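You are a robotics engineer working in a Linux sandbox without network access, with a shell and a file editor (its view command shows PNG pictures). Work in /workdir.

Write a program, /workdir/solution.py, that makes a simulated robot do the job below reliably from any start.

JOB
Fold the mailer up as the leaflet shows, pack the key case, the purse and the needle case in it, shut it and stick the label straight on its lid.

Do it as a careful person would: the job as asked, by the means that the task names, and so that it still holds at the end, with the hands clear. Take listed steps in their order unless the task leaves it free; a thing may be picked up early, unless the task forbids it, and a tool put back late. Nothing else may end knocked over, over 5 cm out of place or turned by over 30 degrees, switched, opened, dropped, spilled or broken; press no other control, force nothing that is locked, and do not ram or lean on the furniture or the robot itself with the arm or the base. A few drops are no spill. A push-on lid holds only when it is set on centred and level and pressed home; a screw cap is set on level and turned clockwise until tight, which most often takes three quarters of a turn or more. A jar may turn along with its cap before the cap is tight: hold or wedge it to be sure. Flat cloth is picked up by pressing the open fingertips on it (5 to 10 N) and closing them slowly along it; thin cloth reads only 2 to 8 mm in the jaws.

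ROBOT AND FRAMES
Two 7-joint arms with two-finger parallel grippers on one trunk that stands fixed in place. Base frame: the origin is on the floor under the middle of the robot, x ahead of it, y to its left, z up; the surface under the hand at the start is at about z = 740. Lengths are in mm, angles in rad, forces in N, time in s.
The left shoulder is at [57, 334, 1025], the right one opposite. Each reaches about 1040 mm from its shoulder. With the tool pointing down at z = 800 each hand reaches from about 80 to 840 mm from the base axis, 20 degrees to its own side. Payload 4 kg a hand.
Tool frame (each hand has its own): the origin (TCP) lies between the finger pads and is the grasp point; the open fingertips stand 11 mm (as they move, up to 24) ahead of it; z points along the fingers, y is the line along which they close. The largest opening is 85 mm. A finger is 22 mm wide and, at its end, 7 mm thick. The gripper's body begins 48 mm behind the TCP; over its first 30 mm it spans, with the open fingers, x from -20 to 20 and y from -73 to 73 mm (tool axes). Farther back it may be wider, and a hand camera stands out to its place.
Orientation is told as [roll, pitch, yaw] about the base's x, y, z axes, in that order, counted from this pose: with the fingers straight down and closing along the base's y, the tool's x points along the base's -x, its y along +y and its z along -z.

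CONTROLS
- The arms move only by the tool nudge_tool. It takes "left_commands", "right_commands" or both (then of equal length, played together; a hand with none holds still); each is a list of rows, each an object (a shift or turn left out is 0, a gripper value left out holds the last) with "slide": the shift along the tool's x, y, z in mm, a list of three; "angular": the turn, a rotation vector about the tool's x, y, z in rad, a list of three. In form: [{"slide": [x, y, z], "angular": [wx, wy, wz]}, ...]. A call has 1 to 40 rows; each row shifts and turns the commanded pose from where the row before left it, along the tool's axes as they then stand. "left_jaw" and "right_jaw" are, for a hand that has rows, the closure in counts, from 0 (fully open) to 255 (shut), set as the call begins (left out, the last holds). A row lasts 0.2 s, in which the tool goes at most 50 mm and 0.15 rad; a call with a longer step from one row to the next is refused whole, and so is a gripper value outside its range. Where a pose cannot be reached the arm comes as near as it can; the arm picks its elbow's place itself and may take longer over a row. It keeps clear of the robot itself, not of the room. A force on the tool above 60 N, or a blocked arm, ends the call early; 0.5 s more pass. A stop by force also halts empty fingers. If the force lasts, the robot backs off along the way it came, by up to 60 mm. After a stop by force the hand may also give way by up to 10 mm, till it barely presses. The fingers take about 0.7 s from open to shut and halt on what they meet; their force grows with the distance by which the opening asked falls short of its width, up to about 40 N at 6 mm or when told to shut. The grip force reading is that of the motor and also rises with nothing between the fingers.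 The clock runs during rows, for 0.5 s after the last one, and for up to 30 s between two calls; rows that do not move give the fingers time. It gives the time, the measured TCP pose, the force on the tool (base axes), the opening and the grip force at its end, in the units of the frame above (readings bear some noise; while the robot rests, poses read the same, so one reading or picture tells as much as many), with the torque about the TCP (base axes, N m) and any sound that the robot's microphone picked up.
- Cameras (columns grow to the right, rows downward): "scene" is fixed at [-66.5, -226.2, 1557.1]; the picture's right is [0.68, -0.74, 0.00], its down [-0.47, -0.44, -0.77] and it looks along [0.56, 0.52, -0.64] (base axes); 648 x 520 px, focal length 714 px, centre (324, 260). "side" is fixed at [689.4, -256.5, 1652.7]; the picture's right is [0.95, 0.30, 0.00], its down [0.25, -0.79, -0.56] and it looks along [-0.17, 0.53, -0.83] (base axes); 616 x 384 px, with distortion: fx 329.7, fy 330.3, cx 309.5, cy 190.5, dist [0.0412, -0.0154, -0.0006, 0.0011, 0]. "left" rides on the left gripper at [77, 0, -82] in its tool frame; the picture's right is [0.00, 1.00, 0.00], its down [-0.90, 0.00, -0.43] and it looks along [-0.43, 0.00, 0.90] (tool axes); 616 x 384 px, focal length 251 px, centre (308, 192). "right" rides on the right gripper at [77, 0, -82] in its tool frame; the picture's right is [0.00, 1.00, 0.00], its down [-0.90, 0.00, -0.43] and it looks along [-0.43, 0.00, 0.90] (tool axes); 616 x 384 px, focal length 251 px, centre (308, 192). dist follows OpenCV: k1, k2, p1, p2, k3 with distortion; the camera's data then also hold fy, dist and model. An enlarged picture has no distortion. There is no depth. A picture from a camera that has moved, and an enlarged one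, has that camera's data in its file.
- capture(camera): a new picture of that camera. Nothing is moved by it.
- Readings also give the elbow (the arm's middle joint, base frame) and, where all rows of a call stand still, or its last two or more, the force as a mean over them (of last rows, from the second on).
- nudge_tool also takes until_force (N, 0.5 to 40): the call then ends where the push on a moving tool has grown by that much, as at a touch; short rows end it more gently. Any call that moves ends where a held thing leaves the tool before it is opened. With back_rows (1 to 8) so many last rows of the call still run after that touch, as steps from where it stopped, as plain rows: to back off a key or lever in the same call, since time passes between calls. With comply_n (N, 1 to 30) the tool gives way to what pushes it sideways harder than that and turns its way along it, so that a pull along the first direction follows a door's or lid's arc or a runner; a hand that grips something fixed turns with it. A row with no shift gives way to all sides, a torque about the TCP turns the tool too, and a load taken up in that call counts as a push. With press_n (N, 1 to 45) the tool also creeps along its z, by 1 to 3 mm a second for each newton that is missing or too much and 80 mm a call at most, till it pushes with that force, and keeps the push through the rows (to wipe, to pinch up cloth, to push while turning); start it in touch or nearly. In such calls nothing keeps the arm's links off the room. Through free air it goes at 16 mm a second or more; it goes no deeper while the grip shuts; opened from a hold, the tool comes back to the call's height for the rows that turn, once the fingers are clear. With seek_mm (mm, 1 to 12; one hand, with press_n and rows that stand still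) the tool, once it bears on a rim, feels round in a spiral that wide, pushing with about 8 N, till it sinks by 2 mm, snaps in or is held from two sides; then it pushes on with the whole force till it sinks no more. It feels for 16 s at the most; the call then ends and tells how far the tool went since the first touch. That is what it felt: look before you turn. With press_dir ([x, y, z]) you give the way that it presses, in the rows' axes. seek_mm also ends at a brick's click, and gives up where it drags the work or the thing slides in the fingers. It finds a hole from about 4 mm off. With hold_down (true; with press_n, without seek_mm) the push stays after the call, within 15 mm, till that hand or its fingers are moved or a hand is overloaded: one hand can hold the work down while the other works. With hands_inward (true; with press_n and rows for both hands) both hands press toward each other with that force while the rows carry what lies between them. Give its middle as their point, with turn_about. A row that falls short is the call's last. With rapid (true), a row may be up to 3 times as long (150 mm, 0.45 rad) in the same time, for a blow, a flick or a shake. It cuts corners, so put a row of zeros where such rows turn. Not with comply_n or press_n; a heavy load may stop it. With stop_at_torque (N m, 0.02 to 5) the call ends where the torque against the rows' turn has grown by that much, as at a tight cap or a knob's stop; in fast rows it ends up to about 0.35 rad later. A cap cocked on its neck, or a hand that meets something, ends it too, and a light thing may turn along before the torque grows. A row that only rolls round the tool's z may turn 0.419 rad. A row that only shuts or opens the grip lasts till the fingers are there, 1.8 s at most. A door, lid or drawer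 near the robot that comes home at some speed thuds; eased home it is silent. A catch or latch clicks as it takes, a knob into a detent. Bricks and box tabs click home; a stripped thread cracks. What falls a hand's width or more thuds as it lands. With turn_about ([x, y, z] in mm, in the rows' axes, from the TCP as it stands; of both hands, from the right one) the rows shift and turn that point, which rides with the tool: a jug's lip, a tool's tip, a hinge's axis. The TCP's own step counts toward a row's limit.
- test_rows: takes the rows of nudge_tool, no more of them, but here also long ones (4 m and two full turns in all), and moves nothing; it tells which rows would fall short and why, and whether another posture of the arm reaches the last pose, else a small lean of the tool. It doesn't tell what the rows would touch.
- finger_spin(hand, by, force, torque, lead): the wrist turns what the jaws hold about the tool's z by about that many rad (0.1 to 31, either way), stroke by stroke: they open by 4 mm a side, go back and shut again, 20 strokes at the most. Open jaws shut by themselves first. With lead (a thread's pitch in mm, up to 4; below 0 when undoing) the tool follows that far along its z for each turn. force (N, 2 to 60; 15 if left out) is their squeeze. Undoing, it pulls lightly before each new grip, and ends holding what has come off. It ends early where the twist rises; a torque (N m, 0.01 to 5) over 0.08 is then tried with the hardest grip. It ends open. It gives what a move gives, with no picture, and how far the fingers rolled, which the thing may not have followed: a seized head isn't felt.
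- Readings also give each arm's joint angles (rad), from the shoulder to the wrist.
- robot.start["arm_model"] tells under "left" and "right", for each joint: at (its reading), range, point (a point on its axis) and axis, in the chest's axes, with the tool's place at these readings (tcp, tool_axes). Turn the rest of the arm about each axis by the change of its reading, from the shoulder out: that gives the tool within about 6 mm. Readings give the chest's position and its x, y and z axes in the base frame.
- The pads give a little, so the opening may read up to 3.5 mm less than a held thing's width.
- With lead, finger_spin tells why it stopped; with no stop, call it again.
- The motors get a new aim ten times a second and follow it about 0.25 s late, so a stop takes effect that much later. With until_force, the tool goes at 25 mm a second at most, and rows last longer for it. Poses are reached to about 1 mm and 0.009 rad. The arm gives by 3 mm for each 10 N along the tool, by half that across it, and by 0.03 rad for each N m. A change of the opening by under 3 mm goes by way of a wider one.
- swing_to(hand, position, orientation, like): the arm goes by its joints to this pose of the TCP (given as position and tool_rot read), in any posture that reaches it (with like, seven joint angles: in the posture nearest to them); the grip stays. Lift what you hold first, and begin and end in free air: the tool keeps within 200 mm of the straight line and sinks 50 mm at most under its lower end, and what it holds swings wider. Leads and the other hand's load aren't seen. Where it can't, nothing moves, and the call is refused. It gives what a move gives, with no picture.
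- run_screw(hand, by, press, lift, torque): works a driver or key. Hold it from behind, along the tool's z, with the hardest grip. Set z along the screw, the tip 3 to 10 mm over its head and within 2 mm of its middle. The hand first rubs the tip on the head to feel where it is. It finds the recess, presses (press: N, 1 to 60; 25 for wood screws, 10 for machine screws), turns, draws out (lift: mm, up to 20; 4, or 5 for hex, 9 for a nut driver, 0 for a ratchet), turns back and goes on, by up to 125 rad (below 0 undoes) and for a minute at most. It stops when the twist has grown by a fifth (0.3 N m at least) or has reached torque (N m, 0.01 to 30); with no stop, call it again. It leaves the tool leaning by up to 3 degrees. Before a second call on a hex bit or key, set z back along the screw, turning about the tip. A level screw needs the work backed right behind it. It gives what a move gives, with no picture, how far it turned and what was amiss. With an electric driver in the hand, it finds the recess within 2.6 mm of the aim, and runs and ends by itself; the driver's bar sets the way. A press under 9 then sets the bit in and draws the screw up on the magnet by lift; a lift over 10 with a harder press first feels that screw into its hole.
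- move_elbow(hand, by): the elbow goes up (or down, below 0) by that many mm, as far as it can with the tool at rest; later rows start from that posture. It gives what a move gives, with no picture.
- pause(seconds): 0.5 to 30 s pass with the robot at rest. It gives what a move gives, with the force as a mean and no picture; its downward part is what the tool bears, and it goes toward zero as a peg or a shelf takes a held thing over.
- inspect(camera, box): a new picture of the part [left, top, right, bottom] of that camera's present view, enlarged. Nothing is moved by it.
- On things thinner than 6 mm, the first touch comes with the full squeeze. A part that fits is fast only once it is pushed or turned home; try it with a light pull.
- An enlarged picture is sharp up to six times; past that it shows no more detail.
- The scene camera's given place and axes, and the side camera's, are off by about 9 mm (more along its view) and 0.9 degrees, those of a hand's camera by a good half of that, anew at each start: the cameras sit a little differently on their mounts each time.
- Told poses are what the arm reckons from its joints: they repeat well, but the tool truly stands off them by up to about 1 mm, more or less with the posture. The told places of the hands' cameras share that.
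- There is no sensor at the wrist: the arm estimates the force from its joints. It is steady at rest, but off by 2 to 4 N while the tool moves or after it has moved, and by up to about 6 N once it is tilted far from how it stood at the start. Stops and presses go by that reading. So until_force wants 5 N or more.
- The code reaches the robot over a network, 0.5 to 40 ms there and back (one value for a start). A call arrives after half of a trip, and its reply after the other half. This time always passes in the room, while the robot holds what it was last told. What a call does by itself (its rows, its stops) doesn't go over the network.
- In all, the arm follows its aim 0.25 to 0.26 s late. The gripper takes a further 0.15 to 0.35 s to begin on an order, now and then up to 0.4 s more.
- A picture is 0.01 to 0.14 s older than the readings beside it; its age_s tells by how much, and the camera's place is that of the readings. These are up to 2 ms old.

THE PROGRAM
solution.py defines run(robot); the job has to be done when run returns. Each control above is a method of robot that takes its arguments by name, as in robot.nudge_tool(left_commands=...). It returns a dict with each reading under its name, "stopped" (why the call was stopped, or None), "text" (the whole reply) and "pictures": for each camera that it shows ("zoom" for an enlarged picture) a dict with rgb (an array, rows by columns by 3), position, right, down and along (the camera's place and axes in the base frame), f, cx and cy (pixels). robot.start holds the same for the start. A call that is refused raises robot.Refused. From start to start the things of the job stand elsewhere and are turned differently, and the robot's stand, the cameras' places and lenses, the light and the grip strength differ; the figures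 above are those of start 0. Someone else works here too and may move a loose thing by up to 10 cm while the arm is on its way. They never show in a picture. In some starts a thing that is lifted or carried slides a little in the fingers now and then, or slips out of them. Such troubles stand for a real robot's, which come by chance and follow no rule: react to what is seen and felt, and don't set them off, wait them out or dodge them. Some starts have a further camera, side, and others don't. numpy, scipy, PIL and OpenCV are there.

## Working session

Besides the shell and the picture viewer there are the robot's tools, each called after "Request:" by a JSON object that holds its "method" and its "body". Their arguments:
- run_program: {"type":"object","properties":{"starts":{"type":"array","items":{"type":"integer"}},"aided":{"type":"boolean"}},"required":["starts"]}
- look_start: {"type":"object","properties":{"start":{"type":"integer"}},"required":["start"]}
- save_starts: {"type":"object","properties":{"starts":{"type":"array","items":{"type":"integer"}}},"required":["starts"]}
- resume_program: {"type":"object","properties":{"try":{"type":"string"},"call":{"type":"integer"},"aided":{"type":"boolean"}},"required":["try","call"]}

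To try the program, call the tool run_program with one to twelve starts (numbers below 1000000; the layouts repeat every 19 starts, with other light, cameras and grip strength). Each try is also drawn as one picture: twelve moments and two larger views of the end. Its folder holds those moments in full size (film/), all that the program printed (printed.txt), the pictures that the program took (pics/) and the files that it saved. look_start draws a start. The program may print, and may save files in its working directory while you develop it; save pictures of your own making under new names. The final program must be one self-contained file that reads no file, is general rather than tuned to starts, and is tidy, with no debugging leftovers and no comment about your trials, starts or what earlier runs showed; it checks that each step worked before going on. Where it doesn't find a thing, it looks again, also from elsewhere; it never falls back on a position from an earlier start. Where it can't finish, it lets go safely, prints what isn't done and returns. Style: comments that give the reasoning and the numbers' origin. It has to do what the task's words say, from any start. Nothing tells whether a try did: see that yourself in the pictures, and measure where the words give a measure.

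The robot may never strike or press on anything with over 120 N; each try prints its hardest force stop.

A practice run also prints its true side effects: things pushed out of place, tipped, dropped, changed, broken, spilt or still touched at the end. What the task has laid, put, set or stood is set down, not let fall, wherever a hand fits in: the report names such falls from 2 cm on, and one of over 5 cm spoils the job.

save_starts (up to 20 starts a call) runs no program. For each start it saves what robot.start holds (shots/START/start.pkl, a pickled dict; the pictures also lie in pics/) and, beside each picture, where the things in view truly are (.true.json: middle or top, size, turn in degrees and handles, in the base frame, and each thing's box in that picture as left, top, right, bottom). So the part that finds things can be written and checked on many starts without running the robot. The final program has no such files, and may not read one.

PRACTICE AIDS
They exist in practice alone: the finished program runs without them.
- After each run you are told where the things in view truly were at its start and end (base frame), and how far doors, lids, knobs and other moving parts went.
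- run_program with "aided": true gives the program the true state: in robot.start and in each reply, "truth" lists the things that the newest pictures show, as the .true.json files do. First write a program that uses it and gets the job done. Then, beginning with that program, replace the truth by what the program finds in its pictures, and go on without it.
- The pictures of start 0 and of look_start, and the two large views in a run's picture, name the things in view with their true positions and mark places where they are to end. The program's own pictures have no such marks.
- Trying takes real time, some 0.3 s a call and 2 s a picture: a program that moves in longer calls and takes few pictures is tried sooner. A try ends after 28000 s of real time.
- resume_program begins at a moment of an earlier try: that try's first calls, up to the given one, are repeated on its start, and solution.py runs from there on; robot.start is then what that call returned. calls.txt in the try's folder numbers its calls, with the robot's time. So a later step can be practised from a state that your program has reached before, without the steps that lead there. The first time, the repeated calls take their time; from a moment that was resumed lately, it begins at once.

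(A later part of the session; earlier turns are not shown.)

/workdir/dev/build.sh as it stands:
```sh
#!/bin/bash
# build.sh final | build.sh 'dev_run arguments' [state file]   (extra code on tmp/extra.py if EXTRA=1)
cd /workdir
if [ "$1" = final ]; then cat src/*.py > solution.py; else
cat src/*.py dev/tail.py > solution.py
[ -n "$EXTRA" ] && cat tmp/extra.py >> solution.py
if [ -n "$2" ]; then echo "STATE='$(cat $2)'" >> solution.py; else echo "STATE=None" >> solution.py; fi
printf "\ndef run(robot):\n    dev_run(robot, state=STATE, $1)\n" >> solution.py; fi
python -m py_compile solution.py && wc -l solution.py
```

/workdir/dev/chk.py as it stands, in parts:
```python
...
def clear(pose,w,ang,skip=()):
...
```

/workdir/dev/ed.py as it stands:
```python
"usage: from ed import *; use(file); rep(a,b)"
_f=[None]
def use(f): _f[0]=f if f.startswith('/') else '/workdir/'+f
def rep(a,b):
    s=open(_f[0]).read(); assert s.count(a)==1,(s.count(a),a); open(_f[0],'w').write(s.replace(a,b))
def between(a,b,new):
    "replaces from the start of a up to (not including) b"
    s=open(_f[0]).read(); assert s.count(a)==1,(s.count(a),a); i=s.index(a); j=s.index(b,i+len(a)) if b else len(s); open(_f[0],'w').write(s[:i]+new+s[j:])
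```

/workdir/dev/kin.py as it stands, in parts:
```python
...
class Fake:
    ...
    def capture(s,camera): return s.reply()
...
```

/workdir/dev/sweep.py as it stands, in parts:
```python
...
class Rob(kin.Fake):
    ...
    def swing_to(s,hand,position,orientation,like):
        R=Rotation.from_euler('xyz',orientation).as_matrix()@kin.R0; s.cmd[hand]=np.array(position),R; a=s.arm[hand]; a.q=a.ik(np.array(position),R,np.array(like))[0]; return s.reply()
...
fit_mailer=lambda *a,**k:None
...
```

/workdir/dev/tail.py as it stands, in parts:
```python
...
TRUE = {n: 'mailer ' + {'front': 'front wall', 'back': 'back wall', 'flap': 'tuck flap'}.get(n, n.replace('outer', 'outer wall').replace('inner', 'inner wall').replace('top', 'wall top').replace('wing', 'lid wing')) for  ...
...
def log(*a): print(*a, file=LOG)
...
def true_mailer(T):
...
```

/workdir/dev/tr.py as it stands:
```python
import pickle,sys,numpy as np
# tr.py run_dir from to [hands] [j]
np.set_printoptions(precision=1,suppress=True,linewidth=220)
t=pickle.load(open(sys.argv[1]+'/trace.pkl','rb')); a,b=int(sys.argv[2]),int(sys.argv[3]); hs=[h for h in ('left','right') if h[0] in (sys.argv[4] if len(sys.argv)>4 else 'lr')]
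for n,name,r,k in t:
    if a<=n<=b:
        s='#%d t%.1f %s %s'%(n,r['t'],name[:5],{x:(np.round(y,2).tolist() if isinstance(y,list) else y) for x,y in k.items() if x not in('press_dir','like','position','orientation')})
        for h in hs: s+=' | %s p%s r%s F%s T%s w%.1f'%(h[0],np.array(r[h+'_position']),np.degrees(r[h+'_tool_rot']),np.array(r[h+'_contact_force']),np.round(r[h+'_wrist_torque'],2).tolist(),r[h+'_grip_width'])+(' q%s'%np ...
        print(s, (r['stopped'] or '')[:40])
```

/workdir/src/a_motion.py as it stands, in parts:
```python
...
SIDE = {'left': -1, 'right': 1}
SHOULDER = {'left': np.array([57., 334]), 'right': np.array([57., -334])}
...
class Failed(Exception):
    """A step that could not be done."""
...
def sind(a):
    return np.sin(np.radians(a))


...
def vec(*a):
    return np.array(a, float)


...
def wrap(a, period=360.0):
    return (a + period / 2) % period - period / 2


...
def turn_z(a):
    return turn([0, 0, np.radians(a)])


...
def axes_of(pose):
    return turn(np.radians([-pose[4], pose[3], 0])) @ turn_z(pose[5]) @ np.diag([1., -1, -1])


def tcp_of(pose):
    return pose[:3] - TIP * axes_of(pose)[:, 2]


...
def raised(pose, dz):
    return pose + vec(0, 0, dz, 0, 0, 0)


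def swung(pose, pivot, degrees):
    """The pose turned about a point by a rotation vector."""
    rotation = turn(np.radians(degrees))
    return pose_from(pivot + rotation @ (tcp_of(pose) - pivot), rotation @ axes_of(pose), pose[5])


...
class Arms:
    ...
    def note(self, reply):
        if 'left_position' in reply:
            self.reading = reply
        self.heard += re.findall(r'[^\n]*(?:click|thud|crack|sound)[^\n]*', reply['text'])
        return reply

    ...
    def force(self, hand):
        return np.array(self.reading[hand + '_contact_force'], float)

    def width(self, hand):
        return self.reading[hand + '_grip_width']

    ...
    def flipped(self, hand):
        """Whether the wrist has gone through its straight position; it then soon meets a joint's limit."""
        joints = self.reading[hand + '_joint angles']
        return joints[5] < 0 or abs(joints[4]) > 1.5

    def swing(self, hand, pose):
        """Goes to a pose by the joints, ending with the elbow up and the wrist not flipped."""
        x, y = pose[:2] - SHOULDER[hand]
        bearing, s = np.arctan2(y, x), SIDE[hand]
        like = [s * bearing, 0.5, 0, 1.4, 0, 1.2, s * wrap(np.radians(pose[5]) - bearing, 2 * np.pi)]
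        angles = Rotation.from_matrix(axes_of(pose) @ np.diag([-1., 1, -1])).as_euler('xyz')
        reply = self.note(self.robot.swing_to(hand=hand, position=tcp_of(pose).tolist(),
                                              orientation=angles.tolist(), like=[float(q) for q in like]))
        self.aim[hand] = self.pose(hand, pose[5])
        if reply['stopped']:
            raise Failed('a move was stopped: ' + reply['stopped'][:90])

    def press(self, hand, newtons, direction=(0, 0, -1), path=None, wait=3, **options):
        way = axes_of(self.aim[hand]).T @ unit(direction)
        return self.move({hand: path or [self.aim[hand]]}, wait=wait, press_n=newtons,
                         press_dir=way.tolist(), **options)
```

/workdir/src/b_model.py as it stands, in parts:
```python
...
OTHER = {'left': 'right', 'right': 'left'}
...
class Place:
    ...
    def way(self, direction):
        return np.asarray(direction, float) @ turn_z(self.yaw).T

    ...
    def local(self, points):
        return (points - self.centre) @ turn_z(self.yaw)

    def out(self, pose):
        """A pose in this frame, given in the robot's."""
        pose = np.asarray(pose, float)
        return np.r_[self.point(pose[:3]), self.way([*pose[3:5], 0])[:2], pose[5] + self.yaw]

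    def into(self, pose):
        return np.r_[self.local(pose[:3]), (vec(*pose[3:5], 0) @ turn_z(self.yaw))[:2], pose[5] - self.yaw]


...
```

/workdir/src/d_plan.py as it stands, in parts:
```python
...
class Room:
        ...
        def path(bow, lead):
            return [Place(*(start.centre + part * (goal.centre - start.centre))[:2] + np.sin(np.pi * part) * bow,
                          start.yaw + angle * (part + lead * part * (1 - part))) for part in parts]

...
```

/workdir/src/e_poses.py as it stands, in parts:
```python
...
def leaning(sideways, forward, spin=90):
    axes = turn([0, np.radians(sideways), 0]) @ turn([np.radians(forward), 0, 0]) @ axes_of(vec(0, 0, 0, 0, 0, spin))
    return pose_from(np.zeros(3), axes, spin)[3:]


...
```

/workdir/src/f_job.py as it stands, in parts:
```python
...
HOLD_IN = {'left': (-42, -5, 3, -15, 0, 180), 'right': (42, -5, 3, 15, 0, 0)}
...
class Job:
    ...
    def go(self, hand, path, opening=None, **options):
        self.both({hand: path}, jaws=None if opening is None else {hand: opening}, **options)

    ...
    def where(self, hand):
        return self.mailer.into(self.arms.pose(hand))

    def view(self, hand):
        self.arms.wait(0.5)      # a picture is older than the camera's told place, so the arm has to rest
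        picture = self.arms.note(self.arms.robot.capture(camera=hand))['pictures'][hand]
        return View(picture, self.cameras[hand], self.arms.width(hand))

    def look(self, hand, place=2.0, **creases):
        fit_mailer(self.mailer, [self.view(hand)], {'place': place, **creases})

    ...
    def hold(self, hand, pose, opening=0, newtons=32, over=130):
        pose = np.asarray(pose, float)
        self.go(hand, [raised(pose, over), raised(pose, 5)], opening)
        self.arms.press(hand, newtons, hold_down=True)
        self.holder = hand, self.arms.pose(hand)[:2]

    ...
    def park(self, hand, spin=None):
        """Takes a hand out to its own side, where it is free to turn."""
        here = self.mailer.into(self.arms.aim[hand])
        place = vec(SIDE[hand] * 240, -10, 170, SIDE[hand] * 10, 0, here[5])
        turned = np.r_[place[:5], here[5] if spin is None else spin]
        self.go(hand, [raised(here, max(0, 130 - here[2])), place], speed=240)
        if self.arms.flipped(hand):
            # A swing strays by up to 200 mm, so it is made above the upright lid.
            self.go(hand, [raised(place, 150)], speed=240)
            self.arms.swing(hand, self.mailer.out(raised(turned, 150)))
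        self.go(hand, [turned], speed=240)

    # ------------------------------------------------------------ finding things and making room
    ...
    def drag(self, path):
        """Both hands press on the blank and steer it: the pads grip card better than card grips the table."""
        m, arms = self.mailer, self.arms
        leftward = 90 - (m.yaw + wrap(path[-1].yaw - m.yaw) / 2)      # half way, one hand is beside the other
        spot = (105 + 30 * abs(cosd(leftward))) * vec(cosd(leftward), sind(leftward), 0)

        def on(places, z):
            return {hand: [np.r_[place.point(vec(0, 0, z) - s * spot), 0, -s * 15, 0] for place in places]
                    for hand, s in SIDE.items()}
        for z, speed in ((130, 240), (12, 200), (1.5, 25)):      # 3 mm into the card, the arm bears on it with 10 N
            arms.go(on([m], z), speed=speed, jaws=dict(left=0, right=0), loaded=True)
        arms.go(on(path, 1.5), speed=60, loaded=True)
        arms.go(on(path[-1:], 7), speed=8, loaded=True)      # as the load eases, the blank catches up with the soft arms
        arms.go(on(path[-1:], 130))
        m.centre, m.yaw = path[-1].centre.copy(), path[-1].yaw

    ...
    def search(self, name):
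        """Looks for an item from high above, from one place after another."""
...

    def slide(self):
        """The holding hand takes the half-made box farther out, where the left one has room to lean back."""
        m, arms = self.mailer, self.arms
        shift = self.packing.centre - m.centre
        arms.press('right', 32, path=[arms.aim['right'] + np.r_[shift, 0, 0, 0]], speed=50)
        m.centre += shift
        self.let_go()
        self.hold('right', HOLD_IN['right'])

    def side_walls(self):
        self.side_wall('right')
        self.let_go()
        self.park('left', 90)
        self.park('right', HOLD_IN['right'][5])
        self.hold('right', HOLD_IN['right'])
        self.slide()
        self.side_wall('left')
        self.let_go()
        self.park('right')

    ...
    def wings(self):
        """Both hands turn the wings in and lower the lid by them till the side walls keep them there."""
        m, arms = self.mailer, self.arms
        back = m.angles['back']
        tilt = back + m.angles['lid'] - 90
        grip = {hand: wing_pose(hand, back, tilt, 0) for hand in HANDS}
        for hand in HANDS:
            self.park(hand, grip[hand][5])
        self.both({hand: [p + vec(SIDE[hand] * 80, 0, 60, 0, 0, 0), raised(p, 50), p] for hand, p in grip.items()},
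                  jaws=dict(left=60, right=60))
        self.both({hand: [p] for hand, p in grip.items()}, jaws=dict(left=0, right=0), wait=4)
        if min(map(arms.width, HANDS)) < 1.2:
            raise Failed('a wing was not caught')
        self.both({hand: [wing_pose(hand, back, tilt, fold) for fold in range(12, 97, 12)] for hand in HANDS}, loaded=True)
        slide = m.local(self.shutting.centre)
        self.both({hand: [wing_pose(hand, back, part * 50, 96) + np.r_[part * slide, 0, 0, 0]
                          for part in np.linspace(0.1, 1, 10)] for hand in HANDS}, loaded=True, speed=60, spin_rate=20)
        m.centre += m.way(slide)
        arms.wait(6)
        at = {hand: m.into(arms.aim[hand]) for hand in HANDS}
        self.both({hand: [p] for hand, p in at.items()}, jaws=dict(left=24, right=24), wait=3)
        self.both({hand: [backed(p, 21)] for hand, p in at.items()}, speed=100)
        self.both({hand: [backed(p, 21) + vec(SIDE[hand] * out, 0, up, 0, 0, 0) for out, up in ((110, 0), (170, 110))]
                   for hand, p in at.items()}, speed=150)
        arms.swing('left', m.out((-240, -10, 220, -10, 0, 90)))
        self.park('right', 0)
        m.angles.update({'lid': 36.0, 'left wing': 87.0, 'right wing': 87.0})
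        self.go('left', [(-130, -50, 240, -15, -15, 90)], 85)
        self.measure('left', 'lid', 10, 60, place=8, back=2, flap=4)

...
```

```bash
cd /workdir; for s in 7 9 15 17 8; do echo "=== $s"; grep -v "survey" runs/064_start$s/log.txt | grep -v REFUSED | cut -c1-130; done; python dev/tr.py runs/064_start17 15 22 lr | cut -c1-260
```

```text
=== 7
edge 304.0 mounts [ 0.5 -4.2  1.2  0.4 -0.   0.6] [-2.3  5.3 11.  -0.  -0.8  0.4]
== make_room #10 t11 real 21
#13 t17 make_room blank at [446 264] 30 err [-0.4  1.6] -0.1 | 
#20 t30 picked w47.7 key case true [495.0, 624.0, 748.0] -154.0 tilt 0 err [-1.5  2.5] 0
#28 t41 make_room blank at [446 264] 30 err [-0.7  1.5] -0.1 | 
drag to [413.3 268.8] -29 B [510. 235.] C [600. 235.]
#37 t59 make_room blank at [453 259] 15 err [-0.9  1.5] 0.1 | 
drag to [412.8 287.4] -49 B [510. 235.] C [600. 235.]
#46 t77 make_room blank at [444 270] -2 err [-1.2  1.6] -0.2 | 
drag to [404.9 300.9] -67 B [510. 235.] C [600. 235.]
#55 t96 make_room blank at [443 283] -19 err [-1.2  1.8] -0.2 | 
drag to [406.7 293.9] -81 B [510. 235.] C [600. 235.]
#64 t114 make_room blank at [474 277] -32 err [-1.6  1.6] -0.0 | 
drag to [432.1 325.3] -94 B [510. 235.] C [600. 235.]
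#73 t132 make_room blank at [451 299] -60 err [-1.3  1. ] 0.3 | 
drag to [447. 333.] -98 B [510. 235.] C [600. 235.]
#82 t148 make_room blank at [456 314] -79 err [-1.9  0.1] -0.1 | 
drag to [447. 333.] -98 B [510. 235.] C [600. 235.]
#91 t162 make_room blank at [456 326] -89 err [-2.1 -0.1] -0.4 | 
drag to [447. 333.] -98 B [510. 235.] C [600. 235.]
#100 t176 make_room blank at [453 329] -93 err [-1.6  0.8] 0.0 | 
drag to [447. 333.] -98 B [510. 235.] C [600. 235.]
#109 t190 make_room blank at [450 331] -95 err [-2.2  0.3] -0.2 | 
flipped? True [0.32, 0.67, -1.05, 1.1, -2.62, -1.49, 1.85] t 207.3
  to 0 ok 14.3s [0.94, 0.49, 0.26, 1.12, -0.24, 1.43, -2.37]
flipped? True [0.31, 0.68, -1.08, 1.1, -2.6, -1.49, 1.83] t 240.2
  to 180 ok 11.7s [0.92, 0.48, 0.22, 1.13, -0.23, 1.42, 0.77]
flipped? True [1.0, 0.48, 0.34, 1.13, 2.86, -1.42, -0.77] t 265.6
  to 270 ok 12.1s [0.8, 0.48, -0.01, 1.12, -0.11, 1.41, 2.26]
OK t278 real 535
=== 9
edge 356.0 mounts [-2.4  5.   2.1  0.2 -0.3 -0.8] [ 1.7  1.8  2.  -0.   0.1 -0. ]
== make_room #10 t11 real 22
#13 t17 make_room blank at [527 213] -120 err [-0.6 -0. ] -0.3 | 
#20 t31 picked w48.1 key case true [479.0, 590.0, 748.0] 115.0 tilt 0 err [-1.   1.5] 1
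#28 t44 make_room blank at [527 213] -120 err [-0.4  0.1] -0.3 | 
drag to [453. 261.] -90 B [510. 235.] C [600. 235.]
#37 t58 make_room blank at [485 255] -104 err [-1.2  0.1] 0.2 | 
drag to [453. 261.] -90 B [510. 235.] C [600. 235.]
#46 t73 make_room blank at [477 260] -100 err [-0.6  0.2] 0.0 | 
drag to [453. 261.] -90 B [510. 235.] C [600. 235.]
#55 t88 make_room blank at [468 261] -97 err [-1.   0.4] -0.1 | 
drag to [453. 261.] -90 B [510. 235.] C [600. 235.]
#64 t100 make_room blank at [462 261] -94 err [-0.6  0.1] 0.2 | 
drag to [453. 261.] -90 B [510. 235.] C [600. 235.]
#73 t114 make_room blank at [459 261] -93 err [-0.2 -0. ] 0.1 | 
flipped? True [0.07, 0.64, -1.18, 1.23, -2.63, -1.47, 1.96] t 128.4
  to 0 ok 14.6s [0.64, 0.4, -0.04, 1.25, -0.12, 1.38, -2.28]
flipped? True [0.06, 0.64, -1.2, 1.23, -2.62, -1.46, 1.95] t 161.7
  to 0 ok 14.4s [0.65, 0.39, -0.02, 1.26, -0.12, 1.37, -2.27]
flipped? True [0.88, 0.4, 0.35, 1.26, 2.86, -1.4, -0.58] t 191.2
  to 0 ok 10.5s [0.65, 0.4, -0.03, 1.25, -0.12, 1.37, -2.28]
OK t202 real 359
=== 15
edge 404.0 mounts [ 3.7  0.4 -0.3  0.5 -0.2  0.1] [-1.6  0.4 -4.3 -0.2 -0.1  0.1]
== make_room #10 t11 real 23
#13 t16 make_room blank at [600 301] -117 err [-1.4  0.1] -0.2 | 
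#20 t28 picked w47.9 key case true [540.0, 553.0, 748.0] -113.0 tilt 0 err [0.5 1.5] 1
#28 t38 make_room blank at [600 301] -117 err [-1.3  0.4] -0.2 | 
drag to [459. 273.] -94 B [510. 235.] C [600. 235.]
#37 t53 make_room blank at [519 286] -111 err [-1.7  0.3] -0.1 | 
drag to [459. 273.] -94 B [510. 235.] C [600. 235.]
#46 t68 make_room blank at [484 277] -104 err [-1.5  0.6] -0.0 | 
drag to [459. 273.] -94 B [510. 235.] C [600. 235.]
#55 t83 make_room blank at [470 274] -99 err [-1.2  0.6] -0.0 | 
drag to [459. 273.] -94 B [510. 235.] C [600. 235.]
#64 t97 make_room blank at [466 273] -97 err [-1.4  0.4] -0.2 | 
drag to [459. 273.] -94 B [510. 235.] C [600. 235.]
#73 t108 make_room blank at [462 272] -96 err [-1.9  0.4] -0.2 | 
flipped? True [0.12, 0.64, -1.17, 1.22, -2.61, -1.46, 1.88] t 122.0
  to 0 ok 14.7s [0.68, 0.4, -0.04, 1.24, -0.11, 1.37, -2.37]
flipped? True [0.1, 0.65, -1.2, 1.23, -2.59, -1.47, 1.86] t 156.6
  to 0 ok 12.8s [0.68, 0.4, -0.03, 1.25, -0.12, 1.37, -2.36]
flipped? True [0.94, 0.41, 0.39, 1.26, 2.85, -1.4, -0.66] t 184.6
  to 270 ok 12.7s [0.64, 0.4, -0.1, 1.24, -0.08, 1.37, 2.32]
OK t197 real 339
=== 17
edge 252.0 mounts [ 4.  -3.3 -5.4 -0.3  0.2 -0.5] [ 3.  -1.9 -2.1  0.4 -0.2 -0.7]
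== make_room #10 t12 real 23
#13 t17 make_room blank at [446 377] -64 err [ 0.6 -2.1] 0.1 | 
drag to [435. 345.] -106 B [495. 255.] C [600. 290.]
#22 t35 make_room blank at [457 352] -82 err [ 2.8 -1.1] -0.1 | 
drag to [435. 345.] -106 B [495. 255.] C [600. 290.]
#31 t51 make_room blank at [454 347] -94 err [ 1.7 -0.9] 0.4 | 
drag to [435. 345.] -106 B [495. 255.] C [600. 290.]
#40 t66 make_room blank at [453 346] -97 err [ 1.  -1.6] -0.5 | 
drag to [435. 345.] -106 B [495. 255.] C [600. 290.]
#49 t81 make_room blank at [449 346] -99 err [ 0.8 -0.7] -0.6 | 
drag to [435. 345.] -106 B [495. 255.] C [600. 290.]
#58 t94 make_room blank at [447 346] -101 err [ 1.4 -1.2] -0.1 | 
drag to [435. 345.] -106 B [495. 255.] C [600. 290.]
#67 t106 make_room blank at [444 346] -102 err [ 1.1 -0.9] -0.4 | 
drag to [435. 345.] -106 B [495. 255.] C [600. 290.]
#76 t121 make_room blank at [443 346] -103 err [ 1.4 -1.5] 0.1 | 
flipped? True [0.39, 0.62, -1.03, 1.16, -2.62, -1.44, 1.61] t 137.8
  to 0 ok 14.1s [0.98, 0.43, 0.14, 1.2, -0.15, 1.36, -2.63]
flipped? True [0.38, 0.62, -1.04, 1.16, -2.62, -1.45, 1.61] t 165.1
  to 180 ok 9.2s [1.02, 0.44, 0.21, 1.2, -0.18, 1.36, 0.53]
flipped? True [1.38, 0.52, 0.87, 1.21, 2.63, -1.45, -0.81] t 188.3
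  to 0 refused
  to 90 ok 13.7s [0.95, 0.44, 0.08, 1.19, -0.11, 1.36, -1.09]
OK t202 real 404
=== 8
edge 256.0 mounts [ 4.4  0.6 -1.1  0.3 -0.3 -0.2] [-2.8  1.  -0.5 -0.4  0.1  0.6]
== make_room #10 t11 real 21
#13 t17 make_room blank at [371 331] -105 err [2.5 1. ] 0.4 | 
#20 t29 picked w51.9 purse true [603.0, 492.0, 749.0] -64.0 tilt 0 err [-2.5 -1.5] 0
#28 t41 make_room blank at [371 331] -105 err [2.3 0.7] 0.4 | 
drag to [453. 303.] -102 B [510. 235.] C [600. 250.]
#37 t56 make_room blank at [427 311] -105 err [2.2 0.4] 0.4 | 
drag to [453. 303.] -102 B [510. 235.] C [600. 250.]
#46 t69 make_room blank at [443 306] -104 err [1.5 0.4] -0.0 | 
drag to [453. 303.] -102 B [510. 235.] C [600. 250.]
#55 t82 make_room blank at [449 305] -103 err [1.3 0.4] -0.3 | 
flipped? True [0.25, 0.57, -1.08, 1.26, -2.66, -1.41, 1.66] t 97.5
  to 0 ok 14.4s [0.92, 0.37, 0.12, 1.3, -0.14, 1.33, -2.59]
flipped? True [0.24, 0.57, -1.1, 1.27, -2.65, -1.4, 1.66] t 127.7
  to 270 ok 8.9s [0.78, 0.38, -0.08, 1.29, -0.06, 1.33, 2.06]
flipped? True [1.18, 0.39, 0.52, 1.31, 2.84, -1.36, -0.89] t 154.4
  to 270 ok 12.3s [0.78, 0.37, -0.09, 1.29, -0.05, 1.32, 2.06]
OK t167 real 304
#15 t22.6 nudge {'left_jaw': 255, 'right_jaw': 255} | l p[396.7 506.9 774.5] r[  15.2    0.1 -179.9] F[ 1.  -2.3 -0.5] T[0.2, 0.08, -0.18] w0.0 | r p[492.8 242.3 775.5] r[ -14.9   -0.2 -179.9] F[-1.3 -0.4 -1.1] T[0.06, -0.18, 0.12] w0.0 
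#16 t23.8 nudge {'left_jaw': 255, 'right_jaw': 255} | l p[397.  507.4 766.4] r[  15.1    0.2 -179.9] F[-0.5 -1.1  4.4] T[-0.15, 0.14, 0.06] w0.0 | r p[492.9 243.3 766.9] r[ -15.    -0.1 -179.9] F[-1.7 -0.6  1.2] T[0.09, -0.16, 0.03] w0.0 
#17 t28.1 nudge {} | l p[484.2 477.8 766.3] r[  14.9    0.1 -179.9] F[-2.6 -1.2  7.4] T[0.22, 0.25, -0.15] w0.0 | r p[386.5 212.3 766.7] r[ -15.     0.  -179.9] F[1.9 0.1 3.2] T[0.06, -0.05, -0.02] w0.0 
#18 t30.1 nudge {} | l p[484.3 476.8 769.1] r[  15.1    0.2 -179.9] F[ 0.3 -1.7  0.4] T[0.12, 0.15, -0.07] w0.0 | r p[386.8 212.7 769.8] r[ -15.    -0.1 -179.9] F[-1.  -0.1 -0.2] T[0.15, -0.19, -0.05] w0.0 
#19 t32.2 nudge {} | l p[483.8 476.8 891.9] r[  15.1    0.2 -179.9] F[ 1.1 -0.8 -0.4] T[-0.09, 0.27, 0.02] w0.0 | r p[387.2 213.6 893.3] r[ -15.    -0.1 -179.9] F[-2.1 -1.6  0. ] T[0.3, -0.31, -0.02] w0.0 
#20 t34.1 nudge {'left_jaw': 255} | l p[ 514.7  344.8 1030.7] r[   0.    25.  -179.9] F[ 2.3 -0.5  1.2] T[-0.31, 0.51, 0.0] w0.0 | r p[ 450.3  -59.6 1034.7] r[ -0.3   0.  179.9] F[-1.  -0.3 -0.1] T[0.01, -0.17, 0.03] w0.0 
#21 t35.1 pause {'seconds': 0.5} | l p[ 514.9  344.8 1030.5] r[   0.1   25.  -179.9] F[ 2.4 -0.9  1.1] T[-0.22, 0.47, 0.13] w0.0 | r p[ 450.2  -59.6 1033.9] r[  0.   0. 180.] F[-1.  -0.8 -0.3] T[0.14, -0.22, 0.1] w0.0 
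```

```bash
cd /workdir
PYTHONPATH=dev python - <<'E'
from ed import *
use('src/f_job.py')
rep("(1.5, 25)):      # 3 mm into the card, the arm bears on it with 10 N","(-2.5, 25)):      # aimed 7 mm into the card, a hand bears on it with 12 N")
rep("on(path, 1.5)","on(path, -2.5)")
rep("on(path[-1:], 7), speed=8","on(path[-1:], 6), speed=8")
rep('''            self.arms.swing(hand, self.mailer.out(raised(turned, 150)))
        self.go(hand, [turned], speed=240)
''','''            self.unflip(hand, raised(turned, 150))
        self.go(hand, [turned], speed=240)

    def unflip(self, hand, pose):
        # The search for a way may fail; with the hand turned otherwise it is a different search.
        for spin in (pose[5], 90, 180, 30, 240):
            if self.arms.swing(hand, self.mailer.out(np.r_[pose[:5], spin])):
                return
''')
rep("        arms.swing('left', m.out((-240, -10, 220, -10, 0, 90)))\n","        if arms.flipped('left'):\n            self.unflip('left', vec(-240, -10, 220, -10, 0, 90))\n        self.park('left', 90)\n")
between('    def slide(self):','    def side_walls(self):','''    def slide(self):
        """The holding hand takes the half-made box farther out, where the left one has room to lean back."""
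        m, pose = self.mailer, vec(*HOLD_IN['right'])
        shift = np.r_[m.local(self.packing.centre), 0, 0, 0]
        self.go('right', [raised(pose, 130), raised(pose, 8)], 0)
        self.go('right', [raised(pose, -5)], speed=25, loaded=True)
        self.go('right', [raised(pose, -5) + shift], speed=50, loaded=True)
        self.go('right', [raised(pose, 5) + shift], speed=8, loaded=True)
        m.centre = self.packing.centre.copy()
        self.go('left', [(-200, 0, 170, -10, 0, 90)], 0)
        self.look('left', place=8)
        self.hold('right', pose, over=5)

''')
rep('''        self.hold('right', HOLD_IN['right'])
        self.slide()''','''        self.slide()''')
rep('''        fit_mailer(self.mailer, [self.view(hand)], {'place': place, **creases})''','''        fit_mailer(self.mailer, [self.view(hand)], {'place': place, **creases}, reaches=(14, 10) * (place > 5) + (8, 5, 3, 2))''')
use('src/a_motion.py')
between('    def swing(self, hand, pose):','    def press(','''    def swing(self, hand, pose):
        """Goes to a pose by the joints, ending with the elbow up and the wrist not flipped; tells if it found a way."""
        x, y = pose[:2] - SHOULDER[hand]
        bearing, s = np.arctan2(y, x), SIDE[hand]
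        like = [s * bearing, 0.5, 0, 1.4, 0, 1.2, s * wrap(np.radians(pose[5]) - bearing, 2 * np.pi)]
        angles = Rotation.from_matrix(axes_of(pose) @ np.diag([-1., 1, -1])).as_euler('xyz')
        try:
            reply = self.note(self.robot.swing_to(hand=hand, position=tcp_of(pose).tolist(),
                                                  orientation=angles.tolist(), like=[float(q) for q in like]))
        except self.robot.Refused:
            return False
        self.aim[hand] = self.pose(hand, pose[5])
        if reply['stopped']:
            raise Failed('a move was stopped: ' + reply['stopped'][:90])
        return True

''')
E
cat > tmp/extra.py <<'E'


class V(Dev):
    def A(s, side, tag):
        T = {}; names = [TRUE[f'{side} {n}'] for n in ('outer', 'top', 'inner')]
        for c in (OTHER[side], 'scene', side, 'side'):
            if c not in s.spy.start['pictures'] and c == 'side': continue
            s.spy.capture(camera=c); T.update(s.spy.new)
            if all(n in T for n in names): break
        o, t, i = (T[n]['now'] if n in T else (90.4 if n == names[0] else np.nan) for n in names)
        tab = 98.2 - 69.1 * sind(o - 90) - 6.8 * sind(o + t - 90) - 70.9 * sind(270 - o - t - i)
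        m = true_mailer(T) or s.mailer
        log('   %-8s t%.0f o%.1f%s t%.1f i%.1f tab %.1f' % (tag, s.spy.t, o, '' if names[0] in T else '?', t, i, tab), 'hand', m.into(s.arms.pose(side)), 'F', s.arms.force(side) @ turn_z(m.yaw), 'w%.1f g%.0f' % (s.arms.width(side), s.arms.reading[side + '_grasp_force']), 'belief', m.local(s.mailer.centre)[:2], 'click' if s.arms.heard else '')

    def lock(self, side):
        arms, s = self.arms, SIDE[side]
        fold, seat = vec(s * 94, 0, 74), np.r_[s * 94, 5, 20, leaning(0, 30)]
        arms.heard.clear()
        first = int(self.label.centre[0] // 4 + (s > 0)) % 2
        self.A(side, 'rolled')
        for attempt in range(4):
            clamp = (first + attempt) % 2
            log('  lock', side, 'clamp' if clamp else 'bias')
            self.go(side, [seat], 12, speed=30, spin_rate=15, loaded=True)
            arms.press(side, 6); self.A(side, 'p6')
            if clamp:
                self.go(side, [self.where(side)], 6.5, wait=4, loaded=True)
            else:
                self.go(side, [swung(self.where(side), fold, (0, -s * 8, 0)) + vec(s * 2.5, 0, 0, 0, 0, 0)], spin_rate=7, wait=1, loaded=True)
            self.A(side, 'aimed')
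            arms.press(side, 45, wait=8); self.A(side, 'p45')
            arms.press(side, 45, wait=4, jaws={side: 19}); self.A(side, 'loose')
            if not arms.heard:
                arms.press(side, 45, wait=20); self.A(side, 'dwell')
            if arms.heard: break
            self.go(side, [raised(self.where(side), 30)], 12, speed=40); self.A(side, 'eased')
        self.go(side, [swung(raised(self.where(side), 14), fold, (0, 0 if clamp else s * 5, 0))], 24, speed=40)
        self.go(side, [raised(seat, 100)], speed=120); self.A(side, 'done')
        if not any('click' in sound for sound in arms.heard):
            raise Failed(f'the {side} wall did not lock')
E
python dev/sweep.py 12 17 3 && EXTRA=1 dev/build.sh "cls=V"
```

```text
12 feeder {} over {}
12 t572 
17 feeder {'true_wall_back': 4} over {'peelr': 94}
17 t576 
3 feeder {'true_wall_back': 6} over {'side_wall_leftl': 98}
3 t576 
1805 solution.py
```

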